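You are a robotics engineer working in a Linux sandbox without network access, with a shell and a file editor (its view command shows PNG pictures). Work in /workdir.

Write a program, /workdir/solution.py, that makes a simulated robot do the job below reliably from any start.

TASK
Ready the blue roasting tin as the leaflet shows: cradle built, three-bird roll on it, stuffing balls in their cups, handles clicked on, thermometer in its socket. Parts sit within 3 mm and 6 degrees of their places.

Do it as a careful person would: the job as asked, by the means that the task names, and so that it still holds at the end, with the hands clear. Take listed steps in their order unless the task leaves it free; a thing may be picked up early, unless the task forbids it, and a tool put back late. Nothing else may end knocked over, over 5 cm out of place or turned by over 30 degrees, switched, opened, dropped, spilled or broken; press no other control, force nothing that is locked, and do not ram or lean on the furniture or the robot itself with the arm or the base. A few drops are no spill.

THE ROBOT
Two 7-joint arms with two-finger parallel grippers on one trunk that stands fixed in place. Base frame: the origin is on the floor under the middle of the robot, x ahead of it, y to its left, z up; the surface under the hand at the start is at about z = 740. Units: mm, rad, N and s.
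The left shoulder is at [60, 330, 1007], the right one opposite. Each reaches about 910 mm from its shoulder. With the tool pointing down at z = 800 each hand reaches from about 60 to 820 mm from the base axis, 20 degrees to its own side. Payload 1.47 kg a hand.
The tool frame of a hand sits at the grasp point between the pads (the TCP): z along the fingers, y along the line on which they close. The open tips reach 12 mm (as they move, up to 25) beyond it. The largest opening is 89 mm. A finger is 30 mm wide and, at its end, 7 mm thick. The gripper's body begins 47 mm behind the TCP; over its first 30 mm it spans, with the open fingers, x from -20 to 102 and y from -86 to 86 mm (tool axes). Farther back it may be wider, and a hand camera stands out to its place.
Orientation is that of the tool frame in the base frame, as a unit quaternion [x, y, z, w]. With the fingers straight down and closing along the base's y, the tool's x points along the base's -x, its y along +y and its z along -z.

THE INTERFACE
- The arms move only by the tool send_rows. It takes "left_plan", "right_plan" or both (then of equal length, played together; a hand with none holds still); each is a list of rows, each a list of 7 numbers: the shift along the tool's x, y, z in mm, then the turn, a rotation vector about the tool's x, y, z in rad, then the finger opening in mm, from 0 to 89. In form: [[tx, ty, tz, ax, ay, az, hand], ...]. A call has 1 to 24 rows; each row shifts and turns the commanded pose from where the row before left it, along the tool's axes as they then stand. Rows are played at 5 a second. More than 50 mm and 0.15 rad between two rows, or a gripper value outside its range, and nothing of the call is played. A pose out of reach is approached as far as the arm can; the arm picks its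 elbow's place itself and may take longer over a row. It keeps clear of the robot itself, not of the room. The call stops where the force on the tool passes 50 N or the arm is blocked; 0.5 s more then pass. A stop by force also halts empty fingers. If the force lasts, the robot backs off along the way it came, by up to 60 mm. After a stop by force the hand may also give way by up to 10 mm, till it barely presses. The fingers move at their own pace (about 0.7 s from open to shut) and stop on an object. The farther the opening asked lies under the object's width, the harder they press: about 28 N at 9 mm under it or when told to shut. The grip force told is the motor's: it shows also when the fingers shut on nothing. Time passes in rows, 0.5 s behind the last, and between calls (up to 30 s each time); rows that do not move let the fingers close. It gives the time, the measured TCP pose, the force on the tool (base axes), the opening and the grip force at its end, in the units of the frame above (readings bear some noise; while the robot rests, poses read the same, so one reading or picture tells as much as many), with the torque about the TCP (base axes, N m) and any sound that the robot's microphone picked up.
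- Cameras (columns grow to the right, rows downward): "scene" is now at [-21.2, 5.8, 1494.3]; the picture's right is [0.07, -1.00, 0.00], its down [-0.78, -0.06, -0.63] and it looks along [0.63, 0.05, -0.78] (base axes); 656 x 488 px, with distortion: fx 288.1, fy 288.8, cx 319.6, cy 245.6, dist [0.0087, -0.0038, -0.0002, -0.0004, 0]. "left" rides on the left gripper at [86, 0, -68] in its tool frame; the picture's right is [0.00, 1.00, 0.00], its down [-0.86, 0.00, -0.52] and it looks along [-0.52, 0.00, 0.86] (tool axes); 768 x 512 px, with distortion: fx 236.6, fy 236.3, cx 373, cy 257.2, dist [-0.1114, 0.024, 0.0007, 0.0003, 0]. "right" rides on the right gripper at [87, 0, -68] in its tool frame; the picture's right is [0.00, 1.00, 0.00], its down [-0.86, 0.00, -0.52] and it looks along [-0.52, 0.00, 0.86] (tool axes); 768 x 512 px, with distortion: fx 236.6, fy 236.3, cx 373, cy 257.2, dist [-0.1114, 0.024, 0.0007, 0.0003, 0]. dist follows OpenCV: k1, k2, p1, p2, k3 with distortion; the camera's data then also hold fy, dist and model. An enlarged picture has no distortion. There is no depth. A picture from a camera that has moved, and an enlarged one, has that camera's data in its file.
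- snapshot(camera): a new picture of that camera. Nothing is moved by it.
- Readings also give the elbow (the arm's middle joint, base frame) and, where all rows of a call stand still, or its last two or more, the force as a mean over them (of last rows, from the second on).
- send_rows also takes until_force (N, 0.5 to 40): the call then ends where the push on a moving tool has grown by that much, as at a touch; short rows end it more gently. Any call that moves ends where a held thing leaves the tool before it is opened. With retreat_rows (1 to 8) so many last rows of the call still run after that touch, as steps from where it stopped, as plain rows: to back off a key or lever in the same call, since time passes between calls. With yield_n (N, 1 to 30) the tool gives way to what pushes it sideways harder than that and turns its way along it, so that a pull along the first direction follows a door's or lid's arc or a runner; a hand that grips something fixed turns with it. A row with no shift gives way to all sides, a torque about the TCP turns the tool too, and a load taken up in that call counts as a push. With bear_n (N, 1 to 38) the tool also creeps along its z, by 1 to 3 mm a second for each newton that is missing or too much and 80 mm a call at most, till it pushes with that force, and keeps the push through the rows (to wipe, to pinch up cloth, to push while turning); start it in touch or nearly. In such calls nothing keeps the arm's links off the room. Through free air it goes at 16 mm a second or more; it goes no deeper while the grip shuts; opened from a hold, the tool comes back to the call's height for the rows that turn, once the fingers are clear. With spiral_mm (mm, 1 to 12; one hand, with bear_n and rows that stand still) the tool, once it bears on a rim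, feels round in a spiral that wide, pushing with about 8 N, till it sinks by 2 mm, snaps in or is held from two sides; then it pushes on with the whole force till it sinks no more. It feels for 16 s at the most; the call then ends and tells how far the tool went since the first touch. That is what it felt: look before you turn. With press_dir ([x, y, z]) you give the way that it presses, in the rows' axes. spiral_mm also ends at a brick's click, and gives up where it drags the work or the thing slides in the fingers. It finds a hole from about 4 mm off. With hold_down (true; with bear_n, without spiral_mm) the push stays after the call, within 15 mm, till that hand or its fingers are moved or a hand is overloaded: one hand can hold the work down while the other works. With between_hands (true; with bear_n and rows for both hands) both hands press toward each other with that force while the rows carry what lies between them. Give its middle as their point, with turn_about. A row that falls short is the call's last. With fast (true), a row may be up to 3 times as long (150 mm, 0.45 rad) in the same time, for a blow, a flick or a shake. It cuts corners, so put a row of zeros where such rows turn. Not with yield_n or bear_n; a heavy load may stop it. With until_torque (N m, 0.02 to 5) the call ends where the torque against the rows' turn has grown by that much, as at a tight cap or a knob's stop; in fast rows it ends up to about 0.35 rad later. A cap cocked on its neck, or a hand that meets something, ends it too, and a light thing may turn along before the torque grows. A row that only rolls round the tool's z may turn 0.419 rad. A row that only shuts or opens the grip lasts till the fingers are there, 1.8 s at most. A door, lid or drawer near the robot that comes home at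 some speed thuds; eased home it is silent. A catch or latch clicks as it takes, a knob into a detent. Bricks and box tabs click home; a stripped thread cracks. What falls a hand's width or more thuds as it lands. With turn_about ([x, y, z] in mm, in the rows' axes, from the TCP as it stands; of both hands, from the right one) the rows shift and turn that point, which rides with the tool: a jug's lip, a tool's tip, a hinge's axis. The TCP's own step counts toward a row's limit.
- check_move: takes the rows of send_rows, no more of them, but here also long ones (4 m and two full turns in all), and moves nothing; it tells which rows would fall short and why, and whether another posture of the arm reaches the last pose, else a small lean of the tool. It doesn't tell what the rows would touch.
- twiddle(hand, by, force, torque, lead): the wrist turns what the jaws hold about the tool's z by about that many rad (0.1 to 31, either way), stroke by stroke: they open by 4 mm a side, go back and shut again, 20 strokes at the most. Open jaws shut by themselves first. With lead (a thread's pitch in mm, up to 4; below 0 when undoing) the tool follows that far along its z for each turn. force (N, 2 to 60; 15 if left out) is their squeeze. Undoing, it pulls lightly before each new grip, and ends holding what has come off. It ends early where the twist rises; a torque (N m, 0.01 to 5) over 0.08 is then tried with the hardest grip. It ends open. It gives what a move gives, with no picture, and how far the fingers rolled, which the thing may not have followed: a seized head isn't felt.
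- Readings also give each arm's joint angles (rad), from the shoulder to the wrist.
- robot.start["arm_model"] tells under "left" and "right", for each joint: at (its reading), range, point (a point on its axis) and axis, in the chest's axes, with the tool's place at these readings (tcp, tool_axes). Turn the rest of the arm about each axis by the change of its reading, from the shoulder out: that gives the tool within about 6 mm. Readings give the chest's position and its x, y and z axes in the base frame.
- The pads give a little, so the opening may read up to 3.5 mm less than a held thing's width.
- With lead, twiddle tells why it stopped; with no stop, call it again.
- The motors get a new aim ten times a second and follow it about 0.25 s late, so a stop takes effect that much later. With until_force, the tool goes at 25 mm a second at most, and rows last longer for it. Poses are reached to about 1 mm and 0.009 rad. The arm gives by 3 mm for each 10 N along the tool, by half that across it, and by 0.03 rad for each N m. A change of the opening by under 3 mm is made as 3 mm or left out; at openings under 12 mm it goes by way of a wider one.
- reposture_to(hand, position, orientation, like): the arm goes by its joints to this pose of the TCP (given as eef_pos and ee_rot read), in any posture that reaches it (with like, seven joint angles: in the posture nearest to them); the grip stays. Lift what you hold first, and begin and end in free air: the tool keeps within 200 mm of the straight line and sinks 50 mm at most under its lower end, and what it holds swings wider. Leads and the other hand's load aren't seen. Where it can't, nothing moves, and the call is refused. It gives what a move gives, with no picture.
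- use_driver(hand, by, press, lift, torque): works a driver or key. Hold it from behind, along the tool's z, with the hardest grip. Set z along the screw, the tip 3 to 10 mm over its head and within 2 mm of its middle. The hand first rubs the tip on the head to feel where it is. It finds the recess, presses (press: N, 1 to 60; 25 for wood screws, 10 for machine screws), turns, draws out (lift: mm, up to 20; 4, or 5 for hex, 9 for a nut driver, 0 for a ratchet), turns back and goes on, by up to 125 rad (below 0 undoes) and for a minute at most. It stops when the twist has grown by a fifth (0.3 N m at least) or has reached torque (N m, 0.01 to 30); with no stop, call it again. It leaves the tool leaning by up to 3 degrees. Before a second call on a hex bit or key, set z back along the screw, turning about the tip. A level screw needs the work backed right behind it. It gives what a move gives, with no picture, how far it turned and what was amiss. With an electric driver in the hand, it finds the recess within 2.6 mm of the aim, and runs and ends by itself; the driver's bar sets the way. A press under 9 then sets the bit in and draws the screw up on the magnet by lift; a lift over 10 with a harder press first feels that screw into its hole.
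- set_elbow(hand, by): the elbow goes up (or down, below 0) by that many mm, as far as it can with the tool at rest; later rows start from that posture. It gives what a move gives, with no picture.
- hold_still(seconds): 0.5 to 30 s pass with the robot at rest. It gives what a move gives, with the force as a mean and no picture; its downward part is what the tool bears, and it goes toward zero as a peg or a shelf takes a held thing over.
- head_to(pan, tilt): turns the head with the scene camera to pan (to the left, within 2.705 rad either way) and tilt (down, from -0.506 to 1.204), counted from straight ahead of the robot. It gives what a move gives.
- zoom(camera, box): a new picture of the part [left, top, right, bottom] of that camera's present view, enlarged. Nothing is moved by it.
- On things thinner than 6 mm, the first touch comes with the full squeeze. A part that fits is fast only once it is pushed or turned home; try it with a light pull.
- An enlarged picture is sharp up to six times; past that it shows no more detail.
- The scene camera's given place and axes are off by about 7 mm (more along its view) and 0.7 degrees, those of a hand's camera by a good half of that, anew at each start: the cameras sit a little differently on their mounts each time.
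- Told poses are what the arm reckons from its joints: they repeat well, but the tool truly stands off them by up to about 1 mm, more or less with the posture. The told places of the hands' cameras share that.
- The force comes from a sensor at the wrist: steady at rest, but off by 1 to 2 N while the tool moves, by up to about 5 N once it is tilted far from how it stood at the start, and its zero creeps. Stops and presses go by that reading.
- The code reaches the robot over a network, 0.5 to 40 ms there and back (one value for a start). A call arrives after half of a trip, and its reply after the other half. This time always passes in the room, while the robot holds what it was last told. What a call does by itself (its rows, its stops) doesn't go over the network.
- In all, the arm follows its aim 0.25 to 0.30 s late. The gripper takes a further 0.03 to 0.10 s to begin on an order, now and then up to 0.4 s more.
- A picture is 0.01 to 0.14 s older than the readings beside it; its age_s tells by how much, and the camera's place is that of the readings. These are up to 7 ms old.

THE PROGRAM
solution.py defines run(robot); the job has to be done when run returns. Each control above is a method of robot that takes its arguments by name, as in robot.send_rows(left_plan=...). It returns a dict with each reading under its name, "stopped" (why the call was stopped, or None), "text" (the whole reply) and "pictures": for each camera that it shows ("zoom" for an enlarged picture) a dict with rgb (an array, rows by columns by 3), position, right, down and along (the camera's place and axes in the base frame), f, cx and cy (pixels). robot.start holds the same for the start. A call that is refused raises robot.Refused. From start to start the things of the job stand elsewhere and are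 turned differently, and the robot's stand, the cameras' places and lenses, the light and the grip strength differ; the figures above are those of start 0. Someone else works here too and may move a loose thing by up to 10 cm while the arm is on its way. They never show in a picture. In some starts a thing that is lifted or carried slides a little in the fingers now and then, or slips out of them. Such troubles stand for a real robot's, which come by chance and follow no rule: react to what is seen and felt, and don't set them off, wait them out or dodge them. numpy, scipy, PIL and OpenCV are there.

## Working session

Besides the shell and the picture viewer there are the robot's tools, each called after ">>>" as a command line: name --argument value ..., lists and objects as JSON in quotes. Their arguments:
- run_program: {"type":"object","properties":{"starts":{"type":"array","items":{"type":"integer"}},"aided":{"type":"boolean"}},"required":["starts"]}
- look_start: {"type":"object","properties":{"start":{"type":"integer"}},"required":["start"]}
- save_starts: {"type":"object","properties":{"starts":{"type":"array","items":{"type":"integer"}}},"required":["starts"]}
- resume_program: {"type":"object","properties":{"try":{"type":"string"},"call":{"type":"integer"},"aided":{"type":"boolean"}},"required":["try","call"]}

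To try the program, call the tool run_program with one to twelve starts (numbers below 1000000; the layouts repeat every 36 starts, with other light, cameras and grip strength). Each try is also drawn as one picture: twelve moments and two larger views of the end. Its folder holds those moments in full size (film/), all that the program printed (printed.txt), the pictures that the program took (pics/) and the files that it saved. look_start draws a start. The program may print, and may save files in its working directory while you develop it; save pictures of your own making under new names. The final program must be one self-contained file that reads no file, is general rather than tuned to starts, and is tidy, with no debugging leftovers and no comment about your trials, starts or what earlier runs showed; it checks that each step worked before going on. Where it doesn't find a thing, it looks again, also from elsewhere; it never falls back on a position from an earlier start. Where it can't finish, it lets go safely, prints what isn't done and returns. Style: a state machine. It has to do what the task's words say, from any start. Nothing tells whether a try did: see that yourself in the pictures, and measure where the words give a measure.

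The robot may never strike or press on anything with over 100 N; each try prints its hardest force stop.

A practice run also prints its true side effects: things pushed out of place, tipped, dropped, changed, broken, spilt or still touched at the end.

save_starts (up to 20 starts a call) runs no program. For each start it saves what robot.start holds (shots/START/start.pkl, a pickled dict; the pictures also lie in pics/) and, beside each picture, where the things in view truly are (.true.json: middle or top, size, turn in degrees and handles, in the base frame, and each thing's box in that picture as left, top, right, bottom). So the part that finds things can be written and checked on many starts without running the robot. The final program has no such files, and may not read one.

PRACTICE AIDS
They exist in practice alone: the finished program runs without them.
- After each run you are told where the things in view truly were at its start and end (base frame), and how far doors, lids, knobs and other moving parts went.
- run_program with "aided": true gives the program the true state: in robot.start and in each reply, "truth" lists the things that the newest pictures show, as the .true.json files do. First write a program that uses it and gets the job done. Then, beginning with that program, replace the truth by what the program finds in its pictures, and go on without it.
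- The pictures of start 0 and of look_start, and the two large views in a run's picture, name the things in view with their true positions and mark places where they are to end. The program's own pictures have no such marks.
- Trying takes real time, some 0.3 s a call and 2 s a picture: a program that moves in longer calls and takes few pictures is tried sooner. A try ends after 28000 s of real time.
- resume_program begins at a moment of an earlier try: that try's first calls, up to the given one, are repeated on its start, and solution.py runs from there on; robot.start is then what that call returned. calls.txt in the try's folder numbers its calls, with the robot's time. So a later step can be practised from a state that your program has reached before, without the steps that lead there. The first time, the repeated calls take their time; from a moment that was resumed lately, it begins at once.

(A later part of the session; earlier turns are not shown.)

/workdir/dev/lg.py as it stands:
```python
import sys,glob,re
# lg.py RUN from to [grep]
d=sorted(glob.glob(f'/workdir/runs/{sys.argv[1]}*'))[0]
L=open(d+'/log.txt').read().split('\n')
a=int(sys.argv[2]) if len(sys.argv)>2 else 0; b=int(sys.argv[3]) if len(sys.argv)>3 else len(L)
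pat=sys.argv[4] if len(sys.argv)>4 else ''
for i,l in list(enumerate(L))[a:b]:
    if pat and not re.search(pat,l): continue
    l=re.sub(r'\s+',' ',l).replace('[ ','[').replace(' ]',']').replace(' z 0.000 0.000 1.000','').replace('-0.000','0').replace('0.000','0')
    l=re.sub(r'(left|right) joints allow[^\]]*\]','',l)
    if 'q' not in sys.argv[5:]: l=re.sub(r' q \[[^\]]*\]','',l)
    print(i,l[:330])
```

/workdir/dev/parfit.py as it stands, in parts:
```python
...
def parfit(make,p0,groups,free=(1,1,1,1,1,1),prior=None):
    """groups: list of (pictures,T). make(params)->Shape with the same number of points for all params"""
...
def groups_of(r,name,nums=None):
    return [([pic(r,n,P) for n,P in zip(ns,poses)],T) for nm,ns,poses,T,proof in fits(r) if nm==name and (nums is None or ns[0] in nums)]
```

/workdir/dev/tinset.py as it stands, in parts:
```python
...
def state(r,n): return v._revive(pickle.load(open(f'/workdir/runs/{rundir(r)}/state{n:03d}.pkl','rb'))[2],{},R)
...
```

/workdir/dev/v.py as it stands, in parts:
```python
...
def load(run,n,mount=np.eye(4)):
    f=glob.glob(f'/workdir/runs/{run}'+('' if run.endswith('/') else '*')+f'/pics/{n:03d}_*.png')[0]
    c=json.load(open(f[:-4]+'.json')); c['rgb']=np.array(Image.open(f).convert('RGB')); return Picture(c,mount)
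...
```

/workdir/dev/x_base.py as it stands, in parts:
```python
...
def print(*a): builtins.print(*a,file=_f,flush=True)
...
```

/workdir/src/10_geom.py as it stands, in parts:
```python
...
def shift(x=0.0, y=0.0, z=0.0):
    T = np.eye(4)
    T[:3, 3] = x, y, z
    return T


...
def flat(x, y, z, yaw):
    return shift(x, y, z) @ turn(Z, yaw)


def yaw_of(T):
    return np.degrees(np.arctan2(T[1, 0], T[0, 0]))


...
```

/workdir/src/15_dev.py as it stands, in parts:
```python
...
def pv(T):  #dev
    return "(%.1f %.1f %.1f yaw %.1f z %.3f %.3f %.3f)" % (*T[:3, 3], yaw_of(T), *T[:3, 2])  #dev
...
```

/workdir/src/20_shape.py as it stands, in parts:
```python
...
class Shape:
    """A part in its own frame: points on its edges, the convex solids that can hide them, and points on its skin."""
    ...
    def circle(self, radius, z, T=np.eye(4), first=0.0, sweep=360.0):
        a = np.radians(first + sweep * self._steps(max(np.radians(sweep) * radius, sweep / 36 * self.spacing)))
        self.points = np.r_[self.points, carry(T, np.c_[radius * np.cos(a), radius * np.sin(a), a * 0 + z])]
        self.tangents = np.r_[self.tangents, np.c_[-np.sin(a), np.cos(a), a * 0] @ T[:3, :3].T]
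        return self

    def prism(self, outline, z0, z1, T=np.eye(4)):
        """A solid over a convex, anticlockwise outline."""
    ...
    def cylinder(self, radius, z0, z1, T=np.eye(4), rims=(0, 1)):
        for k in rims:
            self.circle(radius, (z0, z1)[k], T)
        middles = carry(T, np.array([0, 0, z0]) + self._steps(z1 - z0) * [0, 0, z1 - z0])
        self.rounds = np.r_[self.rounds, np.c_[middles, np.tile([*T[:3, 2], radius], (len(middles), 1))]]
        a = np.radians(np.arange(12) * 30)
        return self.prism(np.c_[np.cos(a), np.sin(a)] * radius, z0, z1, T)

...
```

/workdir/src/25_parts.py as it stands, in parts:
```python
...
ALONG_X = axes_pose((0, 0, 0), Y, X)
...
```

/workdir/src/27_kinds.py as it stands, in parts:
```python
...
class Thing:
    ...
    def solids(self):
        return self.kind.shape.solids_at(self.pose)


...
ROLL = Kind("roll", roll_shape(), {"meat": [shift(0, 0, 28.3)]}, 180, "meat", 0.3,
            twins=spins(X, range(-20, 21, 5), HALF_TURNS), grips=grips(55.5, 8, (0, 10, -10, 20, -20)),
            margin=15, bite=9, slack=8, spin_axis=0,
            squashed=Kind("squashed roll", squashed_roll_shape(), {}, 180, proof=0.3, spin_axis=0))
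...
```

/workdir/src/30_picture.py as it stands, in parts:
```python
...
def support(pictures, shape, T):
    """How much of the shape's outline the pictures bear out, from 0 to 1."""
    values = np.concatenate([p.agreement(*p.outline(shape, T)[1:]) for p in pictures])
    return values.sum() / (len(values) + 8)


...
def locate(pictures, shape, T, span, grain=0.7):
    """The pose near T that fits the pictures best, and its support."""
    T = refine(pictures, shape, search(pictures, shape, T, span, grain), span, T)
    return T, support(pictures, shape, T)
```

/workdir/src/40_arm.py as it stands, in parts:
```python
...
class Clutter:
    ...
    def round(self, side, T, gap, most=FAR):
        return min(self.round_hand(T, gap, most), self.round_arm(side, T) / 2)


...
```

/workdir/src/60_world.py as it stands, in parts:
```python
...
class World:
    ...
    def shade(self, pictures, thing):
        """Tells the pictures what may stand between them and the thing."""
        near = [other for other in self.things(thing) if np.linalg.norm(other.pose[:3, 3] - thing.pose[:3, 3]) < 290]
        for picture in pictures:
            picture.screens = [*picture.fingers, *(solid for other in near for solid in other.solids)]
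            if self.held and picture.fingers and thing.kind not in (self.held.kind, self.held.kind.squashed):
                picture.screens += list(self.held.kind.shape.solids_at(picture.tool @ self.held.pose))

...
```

```bash
cd /workdir && python3 dev/lg.py 022 0 1500 'placed|seat h|entered|heard|leant|checkpoint|SETBACK|^move|found|INSP' | grep -v 'in view' | cut -c1-150 | head -80
```

```text
3 checkpoint 0 call 575
20  found thermometer (825.3 182.8 760.6 yaw 90.0 z -0.004 0.965 0.264)
22 checkpoint 1 call 584
23 move left thermometer (819.0 182.9 778.5 yaw -94.8 z 0.331 -0.009 -0.943) -> (409.8 -120.0 779.5 yaw -150.0 z 0.005 0.003 -1.000) False
58 checkpoint 2 call 597
70 checkpoint 3 call 600
75 seat height -0.17 error [0.3 -0.59]
77 checkpoint 4 call 602
85 checkpoint 5 call 605
86 move right thermometer (415.4 -117.6 777.3 yaw 29.9 z -0.540 -0.314 -0.781) -> (665.5 -85.4 835.2 yaw 90.2 z -0.002 0.588 -0.809) True
122 checkpoint 6 call 619
135 checkpoint 7 call 623
148 entered at (0.0, 0.0)
151 seat height -2.31 error [-0.94 1.69]
155 checkpoint 8 call 631
169 placed thermometer [0.51 0.82 2.18 0.51 -0.56 0.]
171 checkpoint 9 call 637
172 == INSPECT
173 checkpoint 10 call 637
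182 placed roll [-1.76 0.45 3.18 -0. -0.44 -0.03]
184 placed ball [-1.87 -0.98 0.81 0. 0. 0.]
186 placed ball None
188 placed ball [0.49 -2.31 0.82 0. 0. 0.]
190 placed ball [-0.08 0.71 0.39 0. 0. 0.]
192 placed ball [-2.3 -1.02 -0.19 0. 0. 0.]
194 placed ball [-1.08 0.01 0.27 0. 0. 0.]
196 placed ball [0.84 -1.03 1.3 0. 0. 0.]
198 placed ball [-0.6 -0.92 0.59 0. 0. 0.]
200 checkpoint 11 call 641
201 move left roll (666.0 61.0 820.0 yaw -89.9 z 0.001 -0.008 -1.000) -> (665.6 59.2 817.7 yaw -89.9 z 0 0 -1.000) True
237 checkpoint 12 call 655
249 checkpoint 13 call 658
262 seat height 1.81 error [1.04 -0.02]
264 checkpoint 14 call 664
278 placed roll [-2.29 -0.16 1.31 0. 0.6 0.15]
279 SETBACK the roll doesn't sit right
281 checkpoint 15 call 670
297 checkpoint 16 call 678
298 move left roll (664.6 62.4 819.7 yaw -89.6 z 0 0.009 -1.000) -> (664.8 60.1 817.7 yaw -89.8 z 0 0 -1.000) True
331 checkpoint 17 call 690
343 checkpoint 18 call 693
350 seat height 2.38 error [0.36 -0.13]
352 checkpoint 19 call 696
366 placed roll [0.59 -0.11 1.5 -0. 0.99 0.15]
368 checkpoint 20 call 702
374  found ball (751.5 158.2 759.3 yaw 0.0)
376 checkpoint 21 call 704
377 move left ball (755.5 161.0 778.7 yaw 0.0 z 0 -0.139 -0.990) -> (754.1 161.4 778.7 yaw 0.2 z 0 -0.139 -0.990) True
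395 SETBACK the fingers met something on their way down
397 checkpoint 22 call 712
413 checkpoint 23 call 721
414 move left ball (755.4 161.1 780.3 yaw 0.0 z 0 -0.139 -0.990) -> (754.1 161.4 778.7 yaw 0.2 z 0 -0.139 -0.990) True
433 SETBACK the fingers met something on their way down
435 checkpoint 24 call 730
451 checkpoint 25 call 739
452 move left ball (755.5 161.2 780.3 yaw 0.0 z 0 -0.139 -0.990) -> (754.1 161.4 778.7 yaw 0.2 z 0 -0.139 -0.990) True
471 SETBACK the fingers met something on their way down
473 checkpoint 26 call 748
489 checkpoint 27 call 757
490 move left ball (755.5 161.1 779.9 yaw 0.0 z 0 -0.139 -0.990) -> (754.1 161.4 778.7 yaw 0.2 z 0 -0.139 -0.990) True
509 SETBACK the fingers met something on their way down
511 checkpoint 28 call 766
527 checkpoint 29 call 775
528 move left ball (755.7 161.3 780.0 yaw 0.0 z 0 -0.139 -0.990) -> (754.1 161.4 778.7 yaw 0.2 z 0 -0.139 -0.990) True
547 SETBACK the fingers met something on their way down
549 checkpoint 30 call 784
565 checkpoint 31 call 793
566 move left ball (755.4 161.3 779.8 yaw 0.0 z 0 -0.139 -0.990) -> (754.1 161.4 778.7 yaw 0.2 z 0 -0.139 -0.990) True
585 SETBACK the fingers met something on their way down
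587 checkpoint 32 call 802
603 checkpoint 33 call 811
604 move left ball (755.5 161.3 780.2 yaw 0.0 z 0 -0.139 -0.990) -> (754.1 161.4 778.7 yaw 0.2 z 0 -0.139 -0.990) True
615 checkpoint 34 call 816
616 SETBACK no ball can be brought to its place
618 checkpoint 35 call 816
634 checkpoint 36 call 825
635 SETBACK no ball can be brought to its place
637 checkpoint 37 call 825
648 checkpoint 38 call 831
649 SETBACK no ball can be brought to its place
```

```bash
cd /workdir && python3 dev/lg.py 022 174 199 'zoom|fit' | cut -c1-170; python3 dev/lg.py 022 378 396 | cut -c1-200; python3 dev/lg.py 015 0 2000 'fit (squashed )?roll|placed roll' | cut -c1-170;  python3 dev/lg.py 022 200 368 'fit (squashed )?roll|placed roll|held' | cut -c1-170
```

```text
176  zoom 21 [170, 0, 656, 323]
179  zoom 22 [72, 0, 568, 330]
180  fit tin (665.6 59.2 739.1 yaw -89.9 z -0.001 0 1.000) moved [1.28 0.14 -0.88 0.05 0. -0.] proof 0.69
181  fit roll (666.0 60.9 806.3 yaw -89.9 z -0.001 0.008 1.000) moved [-1.76 0.45 3.18 -0. -0.44 -0.03] proof 0.7
183  fit ball (578.8 159.9 759.2 yaw -89.9 z -0.001 0 1.000) moved [-1.87 -0.98 0.81 0. 0. 0.] proof 1.0
185  fit ball (751.1 158.3 758.5 yaw -89.9 z -0.001 0 1.000) moved [0. 0. 0. 0. 0. 0.] proof 0.0
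187  fit ball (577.5 91.5 759.2 yaw -89.9 z -0.001 0 1.000) moved [0.49 -2.31 0.82 0. 0. 0.] proof 1.0
189  fit ball (752.0 92.4 758.9 yaw -89.9 z -0.001 0 1.000) moved [-0.08 0.71 0.39 0. 0. 0.] proof 1.0
191  fit ball (578.9 28.3 758.2 yaw -89.9 z -0.001 0 1.000) moved [-2.3 -1.02 -0.19 0. 0. 0.] proof 1.0
193  fit ball (751.4 27.4 758.8 yaw -89.9 z -0.001 0 1.000) moved [-1.08 0.01 0.27 0. 0. 0.] proof 1.0
195  fit ball (579.0 -40.8 759.7 yaw -89.9 z -0.001 0 1.000) moved [0.84 -1.03 1.3 0. 0. 0.] proof 1.0
197  fit ball (750.5 -39.1 759.1 yaw -89.9 z -0.001 0 1.000) moved [-0.6 -0.92 0.59 0. 0. 0.] proof 1.0
378 == AIM
379 play 8 {}
380  l t 989.3 [685. 171.4 867.5] e [-0.52 -0.76 0.44 -0.14 -0. 0.] F [-0.9 0.9 1.5] M [-0.07 -0.16 0.] gap 41.6 0.1 
381  zoom 48 [250, 66, 486, 224]
382 play 11 {}
383  l t 992.2 [755.2 171.1 848.] e [-0.32 -0.39 -0.01 -0.15 0. 0.] F [-0.9 0.9 1.2] M [-0.08 -0.15 0.] gap 41.6 0.0 
384  zoom 49 [262, 186, 485, 334]
385  fit ball (751.4 158.4 760.9 yaw 0.0) moved [-0.17 0.16 1.55 0. 0. 0.] proof 1.0
386 == GRASP
387 play 6 {}
388  l t 994.5 [755.2 165.4 812.] e [-0.15 0.19 -0.01 -0.15 0.11 0.01] F [-0.8 0.9 1.4] M [-0.07 -0.13 0.] gap 41.6 0.0 
389  zoom 50 [255, 215, 486, 369]
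390  fit ball (751.3 158.3 760.9 yaw 0.0) moved [-0.04 -0.07 0. 0. 0. 0.] proof 1.0
391 play 11 {'until_force': 4}
392  l t 997.2 [755. 161.5 787.3] e [-0.35 0.61 -7.01 -0.15 0. 0.] F [-1. 1.1 1.4] M [-0.1 -0.15 0.] gap 41.6 0.1 stopped in row 10 (left hand): the force on the tool changed by as much as was asked; 
393 play 7 {}
394  l t 999.1 [755.4 171.2 850.] e [0.05 -0.27 -0.45 -0.15 0.11 0.01] F [-0.8 1. 1.2] M [-0.09 -0.15 0.] gap 41.6 0.1 
395 SETBACK the fingers met something on their way down
14  fit roll (735.2 -253.7 774.1 yaw 90.1 z 0 0.020 1.000) moved [0.79 -0.03 1.79 0. 1.12 0.41] proof 0.65
24  fit squashed roll (738.4 -253.4 772.0 yaw 90.2 z -0.001 0.002 1.000) moved [-0.4 -0.57 -2.26 -0. -1.07 0.12] proof 0.71
30  fit squashed roll (737.1 -254.1 819.6 yaw 90.2 z 0.006 0.003 1.000) moved [-0.12 0. -0.51 -0. 0.01 0.] proof 0.7
32  fit squashed roll (737.1 -254.1 819.6 yaw 90.2 z 0.006 0.003 1.000) moved [-0.12 0. -0.51 -0. 0.01 -0.] proof 0.7
42  fit squashed roll (665.7 60.6 851.2 yaw 90.7 z -0.088 -0.015 0.996) moved [0.24 0. 0.69 0. 0.08 -0.] proof 0.7
44  fit squashed roll (665.8 60.5 850.2 yaw 90.7 z -0.088 -0.021 0.996) moved [0.21 0. -0.29 -0. -0.29 0.] proof 0.7
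75  fit roll (665.3 60.0 804.8 yaw -89.8 z 0 0.025 1.000) moved [-0.06 -0.27 0.83 0. -1.41 0.3] proof 0.75
76 placed roll [-0.06 -0.27 0.83 0. -1.41 0.3]
213  fit roll (664.4 61.6 806.1 yaw -89.7 z -0.001 -0.008 1.000) moved [-0.65 -1.62 -0.23 -0. 0.93 0.26] proof 0.72
218  fit roll (664.6 60.5 806.1 yaw -89.7 z -0.001 -0.008 1.000) moved [1.03 0.2 0. -0. 0. 0.01] proof 0.58
223 held [-0.16 0.53 0.42 -0.2 -0.08 0.09]
225  fit squashed roll (664.7 62.6 803.3 yaw -89.7 z 0 -0.026 1.000) moved [-0.4 -0.84 -2.46 0. 1.09 -0.01] proof 0.53
231  fit squashed roll (664.0 62.0 852.1 yaw -89.7 z 0.006 0.001 1.000) moved [1.42 -0. -0.64 -0. -1.72 -0.] proof 0.66
233  fit squashed roll (664.0 62.0 852.1 yaw -89.7 z 0.006 0.002 1.000) moved [1.42 -0. -0.68 -0. -1.76 -0.] proof 0.66
243  fit squashed roll (665.6 58.9 850.7 yaw -89.7 z 0.005 0.010 1.000) moved [1.43 0. -0.63 -0. -1.72 -0.] proof 0.67
245  fit squashed roll (665.6 58.9 850.7 yaw -89.7 z 0.005 0.011 1.000) moved [1.42 0. -0.69 -0. -1.76 -0.] proof 0.68
277  fit roll (664.6 62.5 806.0 yaw -89.6 z 0 -0.009 1.000) moved [-2.29 -0.16 1.31 0. 0.6 0.15] proof 0.7
278 placed roll [-2.29 -0.16 1.31 0. 0.6 0.15]
307  fit roll (664.6 61.7 806.8 yaw -89.6 z 0 0 1.000) moved [0.76 -0.06 0.78 -0. -0.54 0.04] proof 0.67
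312  fit roll (664.5 61.5 806.8 yaw -89.7 z 0 0 1.000) moved [0.25 -0.07 0. 0. 0. -0.15] proof 0.5
317 held [-0.14 -0.1 0.69 -0.07 0.26 -0.26]
319  fit squashed roll (664.7 62.0 803.6 yaw -89.7 z 0.001 -0.006 1.000) moved [0.17 -0.87 -2.94 -0. 0.47 -0.11] proof 0.51
325  fit squashed roll (664.9 62.7 852.3 yaw -89.7 z 0.001 -0.015 1.000) moved [0.04 0. -1.15 0. 0.53 0.] proof 0.66
327  fit squashed roll (664.9 63.0 852.3 yaw -89.7 z 0.001 0.007 1.000) moved [-0.27 0. -1.08 -0. -0.74 -0.] proof 0.69
337  fit squashed roll (664.8 60.8 849.8 yaw -89.7 z 0.002 0.003 1.000) moved [-0.18 0. -0.86 -0. -0.56 -0.] proof 0.69
339  fit squashed roll (664.8 60.7 849.8 yaw -89.7 z 0.002 0.003 1.000) moved [-0.15 0. -0.81 -0. -0.51 -0.] proof 0.69
365  fit roll (664.6 58.8 806.0 yaw -89.6 z 0 -0.017 1.000) moved [0.59 -0.11 1.5 -0. 0.99 0.15] proof 0.67
366 placed roll [0.59 -0.11 1.5 -0. 0.99 0.15]
```

```bash
cd /workdir && python3 dev/fits.py 022 780 2 21x 22x && python3 - <<'E'
import json,glob
for k in (0,2,5,13):
  f=f'/workdir/shots/{k}/pics/000_scene.true.json'
  d=json.load(open(f)); d=d if isinstance(d,list) else d.get('things',d)
  print([t for t in d if 'roll' in json.dumps(t)])
E
python3 dev/lg.py 015 0 80 'zoom' | tr '\n' ';'; python3 dev/lg.py 022 200 368 'zoom' | tr '\n' ';'; cat dev/parfit.py | head -30
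```

```text
[{'name': 'three-bird roll', 'centre': [734.0, -254.0, 772.0], 'size': [155.0, 58.0, 58.0], 'yaw': -90.0, 'tilt': 11, 'foot_top_z': [738.0, 807.0], 'box': [380, 206, 428, 224]}]
[{'name': 'three-bird roll', 'centre': [629.0, -240.0, 772.0], 'size': [155.0, 58.0, 58.0], 'yaw': -90.0, 'tilt': 11, 'foot_top_z': [738.0, 807.0], 'box': [409, 196, 473, 222]}]
[{'name': 'three-bird roll', 'centre': [633.0, -245.0, 772.0], 'size': [155.0, 58.0, 58.0], 'yaw': -90.0, 'tilt': 11, 'foot_top_z': [738.0, 807.0], 'box': [378, 204, 433, 224]}]
[{'name': 'three-bird roll', 'centre': [629.0, -240.0, 772.0], 'size': [155.0, 58.0, 58.0], 'yaw': -90.0, 'tilt': 11, 'foot_top_z': [738.0, 807.0], 'box': [385, 205, 435, 224]}]
10  zoom 0 [243, 70, 727, 393];13  zoom 1 [129, 76, 603, 393];23  zoom 2 [82, 101, 643, 476];29  zoom 3 [82, 101, 643, 476];39  zoom 4 [38, 0, 616, 385];41  zoom 5 [82, 101, 643, 476];72  zoom 6 [68, 0, 621, 368];73  zoom 7 [179, 113, 570, 373];209  zoom 23 [0, 60, 509, 400];212  zoom 24 [112, 65, 614, 400];217  zoom 25 [84, 74, 634, 441];224  zoom 26 [43, 82, 657, 492];230  zoom 27 [43, 82, 657, 492];240  zoom 28 [56, 0, 673, 411];242  zoom 29 [43, 82, 657, 492];272  zoom 30 [95, 0, 639, 362];275  zoom 31 [10, 0, 555, 363];286  zoom 32 [362, 256, 563, 406];287  zoom 33 [204, 249, 398, 393];288  zoom 34 [52, 236, 255, 387];289  zoom 35 [367, 175, 498, 273];290  zoom 36 [252, 172, 376, 264];291  zoom 37 [129, 157, 275, 266];303  zoom 38 [0, 60, 508, 399];306  zoom 39 [114, 64, 616, 399];311  zoom 40 [82, 73, 631, 440];318  zoom 41 [43, 82, 655, 491];324  zoom 42 [43, 82, 655, 491];334  zoom 43 [52, 0, 674, 414];336  zoom 44 [43, 82, 655, 491];360  zoom 45 [95, 0, 635, 359];363  zoom 46 [11, 0, 554, 361];from fits import *
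def parfit(make,p0,groups,free=(1,1,1,1,1,1),prior=None):
    """groups: list of (pictures,T). make(params)->Shape with the same number of points for all params"""
    p=np.array(p0,float); Ts=[T for _,T in groups]; free=np.array(free,bool); nf=free.sum()
    for reach in (2.5,1.5,1.0,0.7):
        sh=make(p); data=[]
        for (pics,_),T in zip(groups,Ts):
            g=[]
            for q in pics:
                pts,px,n,w=q.matches(sh,T,max(1.5,reach*q.scale(T[:3,3]))); eye=carry(inverse(T),q.eye)
                allp=sh.edges(eye)[0]; idx=cKDTree(allp).query(pts)[1]
                J=[]
                for k in range(len(p)):
                    d=p.copy(); d[k]+=0.01; e=make(d).edges(eye)[0]; J.append((e-allp)[idx]/0.01 if len(e)==len(allp) else pts*0)
                g.append((q,pts,np.array(J),px,n,w))
            data.append(g)
        def pose(T,x):
            v=np.zeros(6); v[free]=x; return T@twist(v)
        def res(x):
            dp=x[:len(p)]; out=[0.3*dp]
            for i,(g,T) in enumerate(zip(data,Ts)):
                xi=x[len(p)+nf*i:][:nf]; out.append(0.3*xi)
                for q,pts,J,px,n,w in g: out.append(misfit(q,(pts+np.tensordot(dp,J,1),px,n,w),pose(T,xi)))
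            return np.concatenate(out)
        x=least_squares(res,np.zeros(len(p)+nf*len(Ts)),method='lm').x
        p=p+x[:len(p)]; Ts=[pose(T,x[len(p)+nf*i:][:nf]) for i,T in enumerate(Ts)]
    return p,Ts
def groups_of(r,name,nums=None):
    return [([pic(r,n,P) for n,P in zip(ns,poses)],T) for nm,ns,poses,T,proof in fits(r) if nm==name and (nums is None or ns[0] in nums)]
```

View /workdir/m1.png

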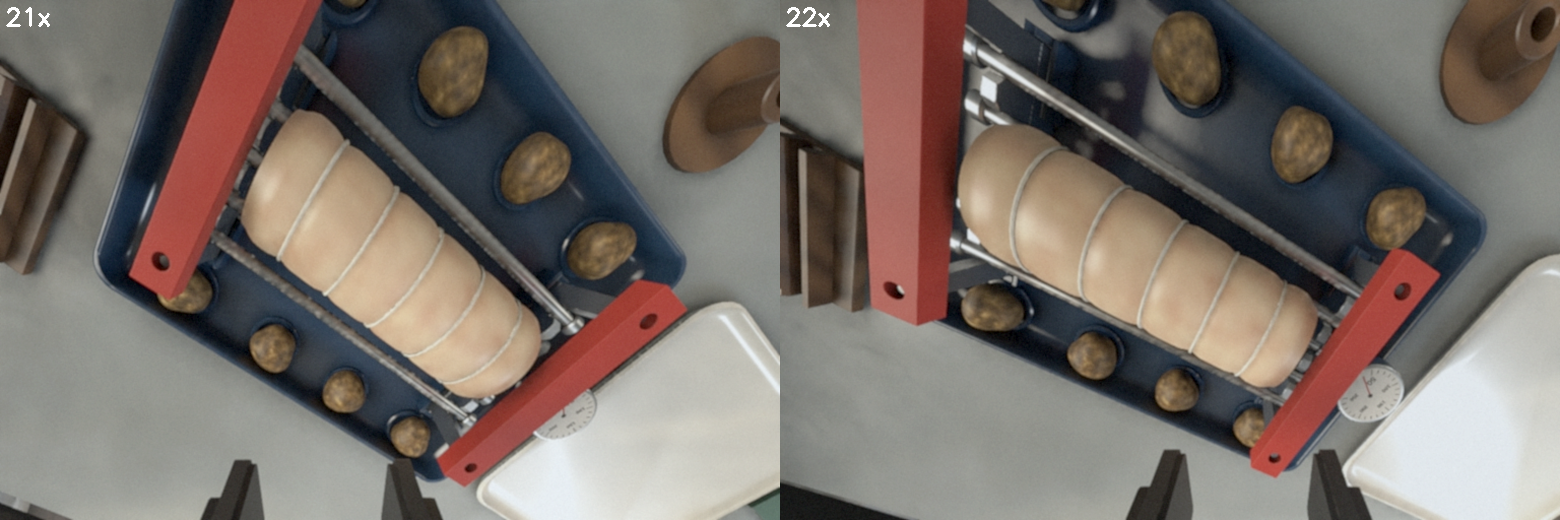

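```bash
cd /workdir && cat > /tmp/r.py <<'E'
import sys; sys.path.insert(0,'/workdir/dev')
from parfit import *
def make(p):
    R,rs,xs,re,xe=p
    s = Shape(3.0)
    s.cylinder(R, -66, 66, ALONG_X, rims=()).cylinder(25.5, -73, 73, ALONG_X, rims=())
    s.rounds = s.rounds[s.rounds[:, 6] > 27]
    for k in (-2,-1,0,1,2): s.circle(28.3, 0, shift(k*xs)@np.diag([1,rs/28.3,rs/28.3,1])@ALONG_X)
    for k in (1,-1):
        s.circle(22.3,0,shift(k*xe)@np.diag([1,re/22.3,re/22.3,1])@ALONG_X)
    s.prism([(21*np.cos(a),21*np.sin(a)) for a in np.radians(np.arange(12)*30)],-77,77,ALONG_X)
    return s
G=groups_of('015','roll',[0,6])+groups_of('022','roll',[21,23,25,30,38,40,45])
zs=[772]+[803.2]*8
G=[(P,flat(*T[:2,3],z,yaw_of(T))) for (P,T),z in zip(G,zs)]
job=state('022',11)
for P,T in G[2:]:
    job.world.shade(P,job.world.loose[0])
p,Ts=parfit(make,[28.6,28.6,27.5,22.3,77.5],G,free=(1,1,0,0,0,1))
print(p)
for (P,_),T in zip(G,Ts): print(pv(T),round(support(P,make(p),T),2), pv(locate(P,make(p),T,[5,5,5,0,2,2])[0]), pv(locate(P,ROLL.shape,T,[5,5,0,0,0,2])[0])[:20])
E
python3 /tmp/r.py
```

```text
Traceback (most recent call last):
  File "/tmp/r.py", line 16, in <module>
    job=state('022',11)
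        ^^^^^
NameError: name 'state' is not defined. Did you mean: 'State'?
```

```bash
cd /workdir && sed -i 's/^from parfit import \*/from parfit import *\nfrom tinset import state/' /tmp/r.py && python3 /tmp/r.py
```

```text
[29.07 29.06 27.09 26.92 76.64]
(735.4 -252.4 772.0 yaw 90.1 z 0.000 0.000 1.000) 0.61 (735.4 -252.5 771.8 yaw 90.1 z -0.000 0.006 1.000) (735.6 -253.5 772.0 
(665.7 61.2 803.2 yaw -89.9 z 0.000 0.000 1.000) 0.69 (665.6 61.1 803.0 yaw -89.8 z -0.000 0.014 1.000) (665.8 60.8 803.2 ya
(664.7 60.6 803.2 yaw -89.6 z 0.000 0.000 1.000) 0.72 (664.7 60.1 803.9 yaw -89.7 z -0.000 0.012 1.000) (664.4 61.7 803.2 ya
(664.7 59.3 803.2 yaw -89.6 z 0.000 0.000 1.000) 0.68 (664.7 60.2 803.1 yaw -89.7 z -0.000 0.005 1.000) (665.5 61.5 803.2 ya
(665.0 61.5 803.2 yaw -89.6 z 0.000 0.000 1.000) 0.69 (664.9 61.1 803.7 yaw -89.7 z -0.000 0.010 1.000) (664.6 62.6 803.2 ya
(664.7 61.4 803.2 yaw -89.6 z 0.000 0.000 1.000) 0.64 (664.8 61.2 803.8 yaw -89.5 z -0.000 0.011 1.000) (665.2 62.7 803.2 ya
(664.8 60.5 803.2 yaw -89.6 z 0.000 0.000 1.000) 0.7 (664.8 61.5 802.8 yaw -89.6 z -0.000 0.004 1.000) (665.2 62.9 803.2 ya
(664.9 58.1 803.2 yaw -89.5 z 0.000 0.000 1.000) 0.69 (664.9 58.6 803.4 yaw -89.7 z -0.000 0.009 1.000) (664.5 60.0 803.2 ya
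```

```bash
cd /workdir && cat >> /tmp/r.py <<'E'
for p in ([29.05,29.05,27.5,22.3,77.5],[29.05,29.05,27.1,22.3,77.5],[29.05,28.6,27.3,22.3,77.5],[29.05,29.05,27.3,23.5,77.5]):
    print(p)
    R=[locate(P,make(p),T,[5,5,5,0,2,2]) for P,T in G]
    print('   ',' '.join('(%.1f %.1f %.1f %.2f)'%(*T[:3,3],pr) for T,pr in R))
E
sed -i 's/^p,Ts=parfit.*/p=None/; s/^print(p)$//; s/^for (P,_),T in zip(G,Ts).*//' /tmp/r.py; python3 /tmp/r.py; python3 dev/fits.py 022 780 2 25 45
```

```text
[29.05, 29.05, 27.5, 22.3, 77.5]
    (735.3 -254.2 772.9 0.61) (665.6 61.1 805.6 0.70) (664.6 62.0 804.9 0.71) (664.9 61.0 802.5 0.71) (664.9 63.1 804.6 0.67) (665.0 61.9 805.5 0.66) (665.0 62.3 802.2 0.72) (664.8 58.8 804.0 0.65)
[29.05, 29.05, 27.1, 22.3, 77.5]
    (735.6 -254.1 771.2 0.61) (665.7 61.1 806.4 0.71) (664.7 62.1 803.0 0.72) (664.8 60.5 802.9 0.66) (665.0 63.2 803.5 0.69) (665.1 61.6 804.7 0.66) (664.9 61.8 802.5 0.69) (664.8 58.6 804.4 0.67)
[29.05, 28.6, 27.3, 22.3, 77.5]
    (735.6 -254.4 771.1 0.63) (665.7 61.1 806.4 0.71) (664.7 62.1 804.6 0.73) (664.7 60.9 803.1 0.71) (665.0 63.2 804.1 0.70) (664.9 61.8 804.9 0.67) (664.9 62.2 802.7 0.72) (664.9 60.8 803.4 0.69)
[29.05, 29.05, 27.3, 23.5, 77.5]
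    (735.6 -254.3 770.9 0.61) (665.7 61.2 803.2 0.70) (664.7 62.1 802.9 0.72) (664.9 60.9 802.4 0.68) (665.0 63.2 803.0 0.69) (665.0 61.7 805.6 0.66) (664.9 63.0 802.4 0.71) (664.8 58.6 804.4 0.67)
```

View /workdir/m1.png

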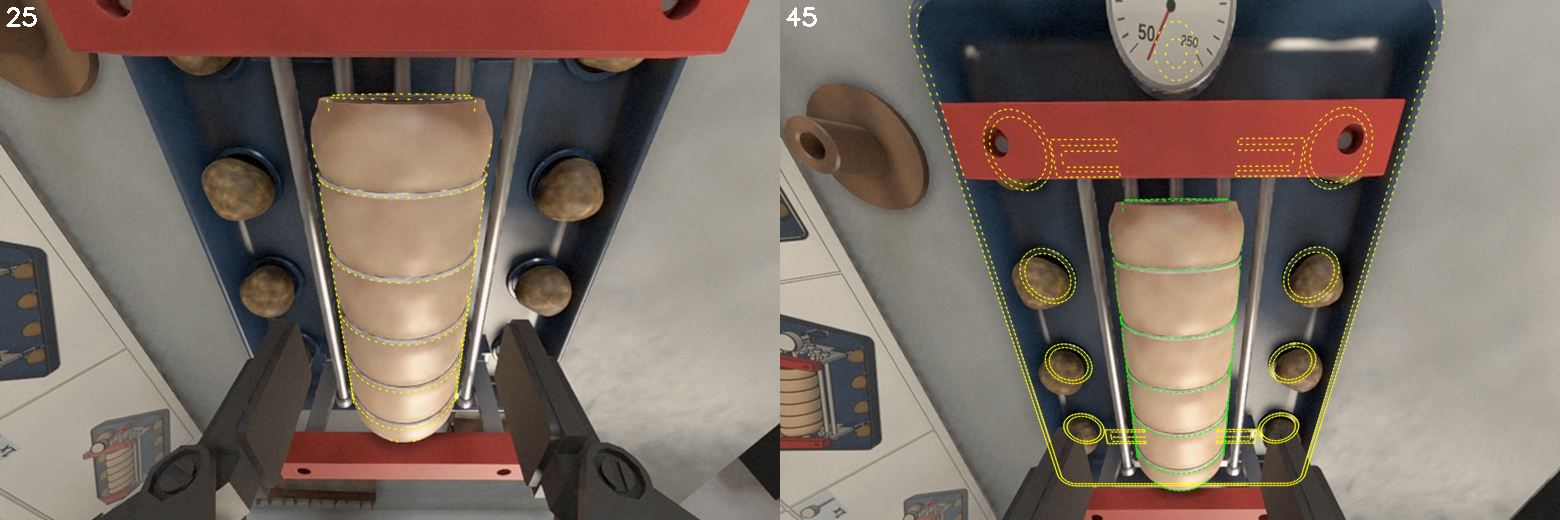

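```bash
cd /workdir && cat > /tmp/r.py <<'E'
import sys; sys.path.insert(0,'/workdir/dev')
from parfit import *
from tinset import state
def make(p):
    R,rs,xs,re,xe,w=p
    s = Shape(3.0)
    s.cylinder(R, -66, 66, ALONG_X, rims=())
    s.solids=s.solids[:0]
    s.prism([(27.5*np.cos(a),27.5*np.sin(a)) for a in np.radians(np.arange(12)*30)],-70,70,ALONG_X)
    for k in (-2,-1,0,1,2):
        for j in (1,-1): s.circle(28.3, 0, shift(k*xs+j*w)@np.diag([1,rs/28.3,rs/28.3,1])@ALONG_X)
    for k in (1,-1):
        s.circle(22.3,0,shift(k*xe)@np.diag([1,re/22.3,re/22.3,1])@ALONG_X)
    s.prism([(22*np.cos(a),22*np.sin(a)) for a in np.radians(np.arange(12)*30)],-77,77,ALONG_X)
    return s
G=groups_of('015','roll',[0,6])+groups_of('022','roll',[21,23,25,30,38,40,45])
zs=[772]+[803.2]*8
G=[(P,flat(*T[:2,3],z,yaw_of(T))) for (P,T),z in zip(G,zs)]
job=state('022',11)
for P,T in G[2:]:
    job.world.shade(P,job.world.loose[0])
p0=[28.9,28.8,27.4,23.8,77.5,0.9]
G=[(P,locate(P,make(p0),T,[4,4,0,0,0,2])[0]) for P,T in G]
p,Ts=parfit(make,p0,G,free=(1,1,0,0,0,1))
for p in (p0,p):
    print(np.round(p,2))
    R=[locate(P,make(p),T,[5,5,5,0,2,2]) for P,T in G]
    print('   ',' '.join('(%.1f %.1f %.1f %.2f)'%(*T[:3,3],pr) for T,pr in R))
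E
python3 /tmp/r.py
```

```text
[28.9 28.8 27.4 23.8 77.5  0.9]
    (735.3 -253.4 772.7 0.57) (665.7 61.0 804.3 0.66) (664.9 62.1 802.4 0.63) (664.7 60.5 804.1 0.62) (664.9 61.5 803.6 0.61) (664.8 61.5 805.3 0.60) (664.9 61.7 803.3 0.65) (664.9 59.0 803.4 0.61)
[29.07 29.07 27.37 26.85 76.6   0.72]
    (735.4 -252.3 772.2 0.56) (665.6 60.7 803.1 0.62) (664.7 60.4 803.5 0.63) (664.7 60.1 803.1 0.66) (664.9 61.2 803.4 0.61) (664.9 61.1 803.7 0.59) (664.8 61.5 802.9 0.68) (664.9 58.6 803.2 0.61)
```

```bash
cd /workdir && python3 dev/lg.py 022 236 279 '' | grep -v zoom | cut -c1-190
```

```text
236 == CARRY
237 checkpoint 12 call 655
238 play 2 {}
239  l t 930.0 [665.5 58.8 868.2] e [0.21 0.07 -0.07 -0.2 -0.08 -0.23] F [-1. 1. -2.7] M [-0.12 -0.17 -0.02] gap 48.1 3.7 
241  fit tin (664.7 62.4 740.5 yaw -89.9 z 0 0.001 1.000) moved [-3.23 -0.91 0.46 -0.01 -0.06 0.04] proof 0.73
243  fit squashed roll (665.6 58.9 850.7 yaw -89.7 z 0.005 0.010 1.000) moved [1.43 0. -0.63 -0. -1.72 -0.] proof 0.67
244  in hand [0.71 0.81 3.54 -0.2 0.54 0.1]
245  fit squashed roll (665.6 58.9 850.7 yaw -89.7 z 0.005 0.011 1.000) moved [1.42 0. -0.69 -0. -1.76 -0.] proof 0.68
246  in hand [0.68 0.81 3.6 -0.2 0.58 0.1]
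247  slid? [0.6 0.67 0.68]
248 == SEAT
249 checkpoint 13 call 658
250 play 5 {}
251  l t 932.1 [664.2 62.3 825.7] e [0.02 0.46 -0.11 -0.35 -0.14 -0.27] F [-0.8 1. -2.6] M [-0.12 -0.15 -0.03] gap 48.1 4.1 
252 play 2 {}
253  l t 933.1 [665.2 62.5 825.5] e [-0.16 -0.18 0.09 -0.27 -0.22 -0.27] F [-1. 0.8 -2.8] M [-0.09 -0.17 -0.02] gap 48.1 3.8 
254 play 2 {}
255  l t 934.0 [664.2 62.3 825.6] e [-0.1 0.39 -0.01 -0.35 -0.14 -0.27] F [-1. 0.8 -2.8] M [-0.09 -0.17 -0.03] gap 48.1 3.4 
256 play 2 {}
257  l t 935.0 [664.3 62.3 825.6] e [-0.09 0.65 -0.01 -0.19 -0.14 -0.27] F [-1. 0.8 -2.6] M [-0.09 -0.18 -0.03] gap 48.1 3.4 
258 play 2 {}
259  l t 935.9 [665.4 62.5 826.] e [-0.27 -0.17 -0.41 -0.19 -0.14 -0.27] F [-0.9 0.8 -2.8] M [-0.1 -0.17 -0.02] gap 48.1 4.4 
260 play 16 {'until_force': 3}
261  l t 939.1 [665.7 62.3 820.4] e [-0.05 -0.48 -4.3 -0.19 -0.14 -0.27] F [-0.9 0.9 -0.8] M [-0.09 -0.18 -0.02] gap 48.1 4.1 stopped in row 13 (left hand): the force on the tool changed by 
262 seat height 1.81 error [1.04 -0.02]
263 == RELEASE
264 checkpoint 14 call 664
265 play 1 {}
266  l t 940.1 [665.8 62.2 820.7] e [0.04 -0.56 -0.3 -0.19 -0.14 -0.27] F [-1. 0.7 1.2] M [-0.08 -0.18 -0.03] gap 62.8 0.0 
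267 play 5 {}
268  l t 941.7 [665.7 62.5 845.7] e [-0.2 -0.55 -0.3 -0.19 -0.14 -0.27] F [-1.1 0.8 1.3] M [-0.09 -0.19 -0.03] gap 62.8 0.0 
269 play 6 {}
270  l t 943.4 [665. 62. 890.4] e [0.41 0. -0. -0.19 -0.14 -0.19] F [-1.1 0.5 1.6] M [-0.05 -0.18 -0.02] gap 62.8 0.0 
271 == CHECK
273 play 6 {}
274  l t 945.2 [619.6 62.2 890.3] e [0.03 0.4 -0.05 -0.19 -0.14 -0.19] F [-1. 0.8 1.5] M [-0.1 -0.18 -0.02] gap 62.8 0.0 
276  fit tin (664.8 60.1 740.7 yaw -89.8 z 0 0.001 1.000) moved [2.25 0.12 0.72 0.01 -0.07 0.11] proof 0.73
277  fit roll (664.6 62.5 806.0 yaw -89.6 z 0 -0.009 1.000) moved [-2.29 -0.16 1.31 0. 0.6 0.15] proof 0.7
278 placed roll [-2.29 -0.16 1.31 0. 0.6 0.15]
```

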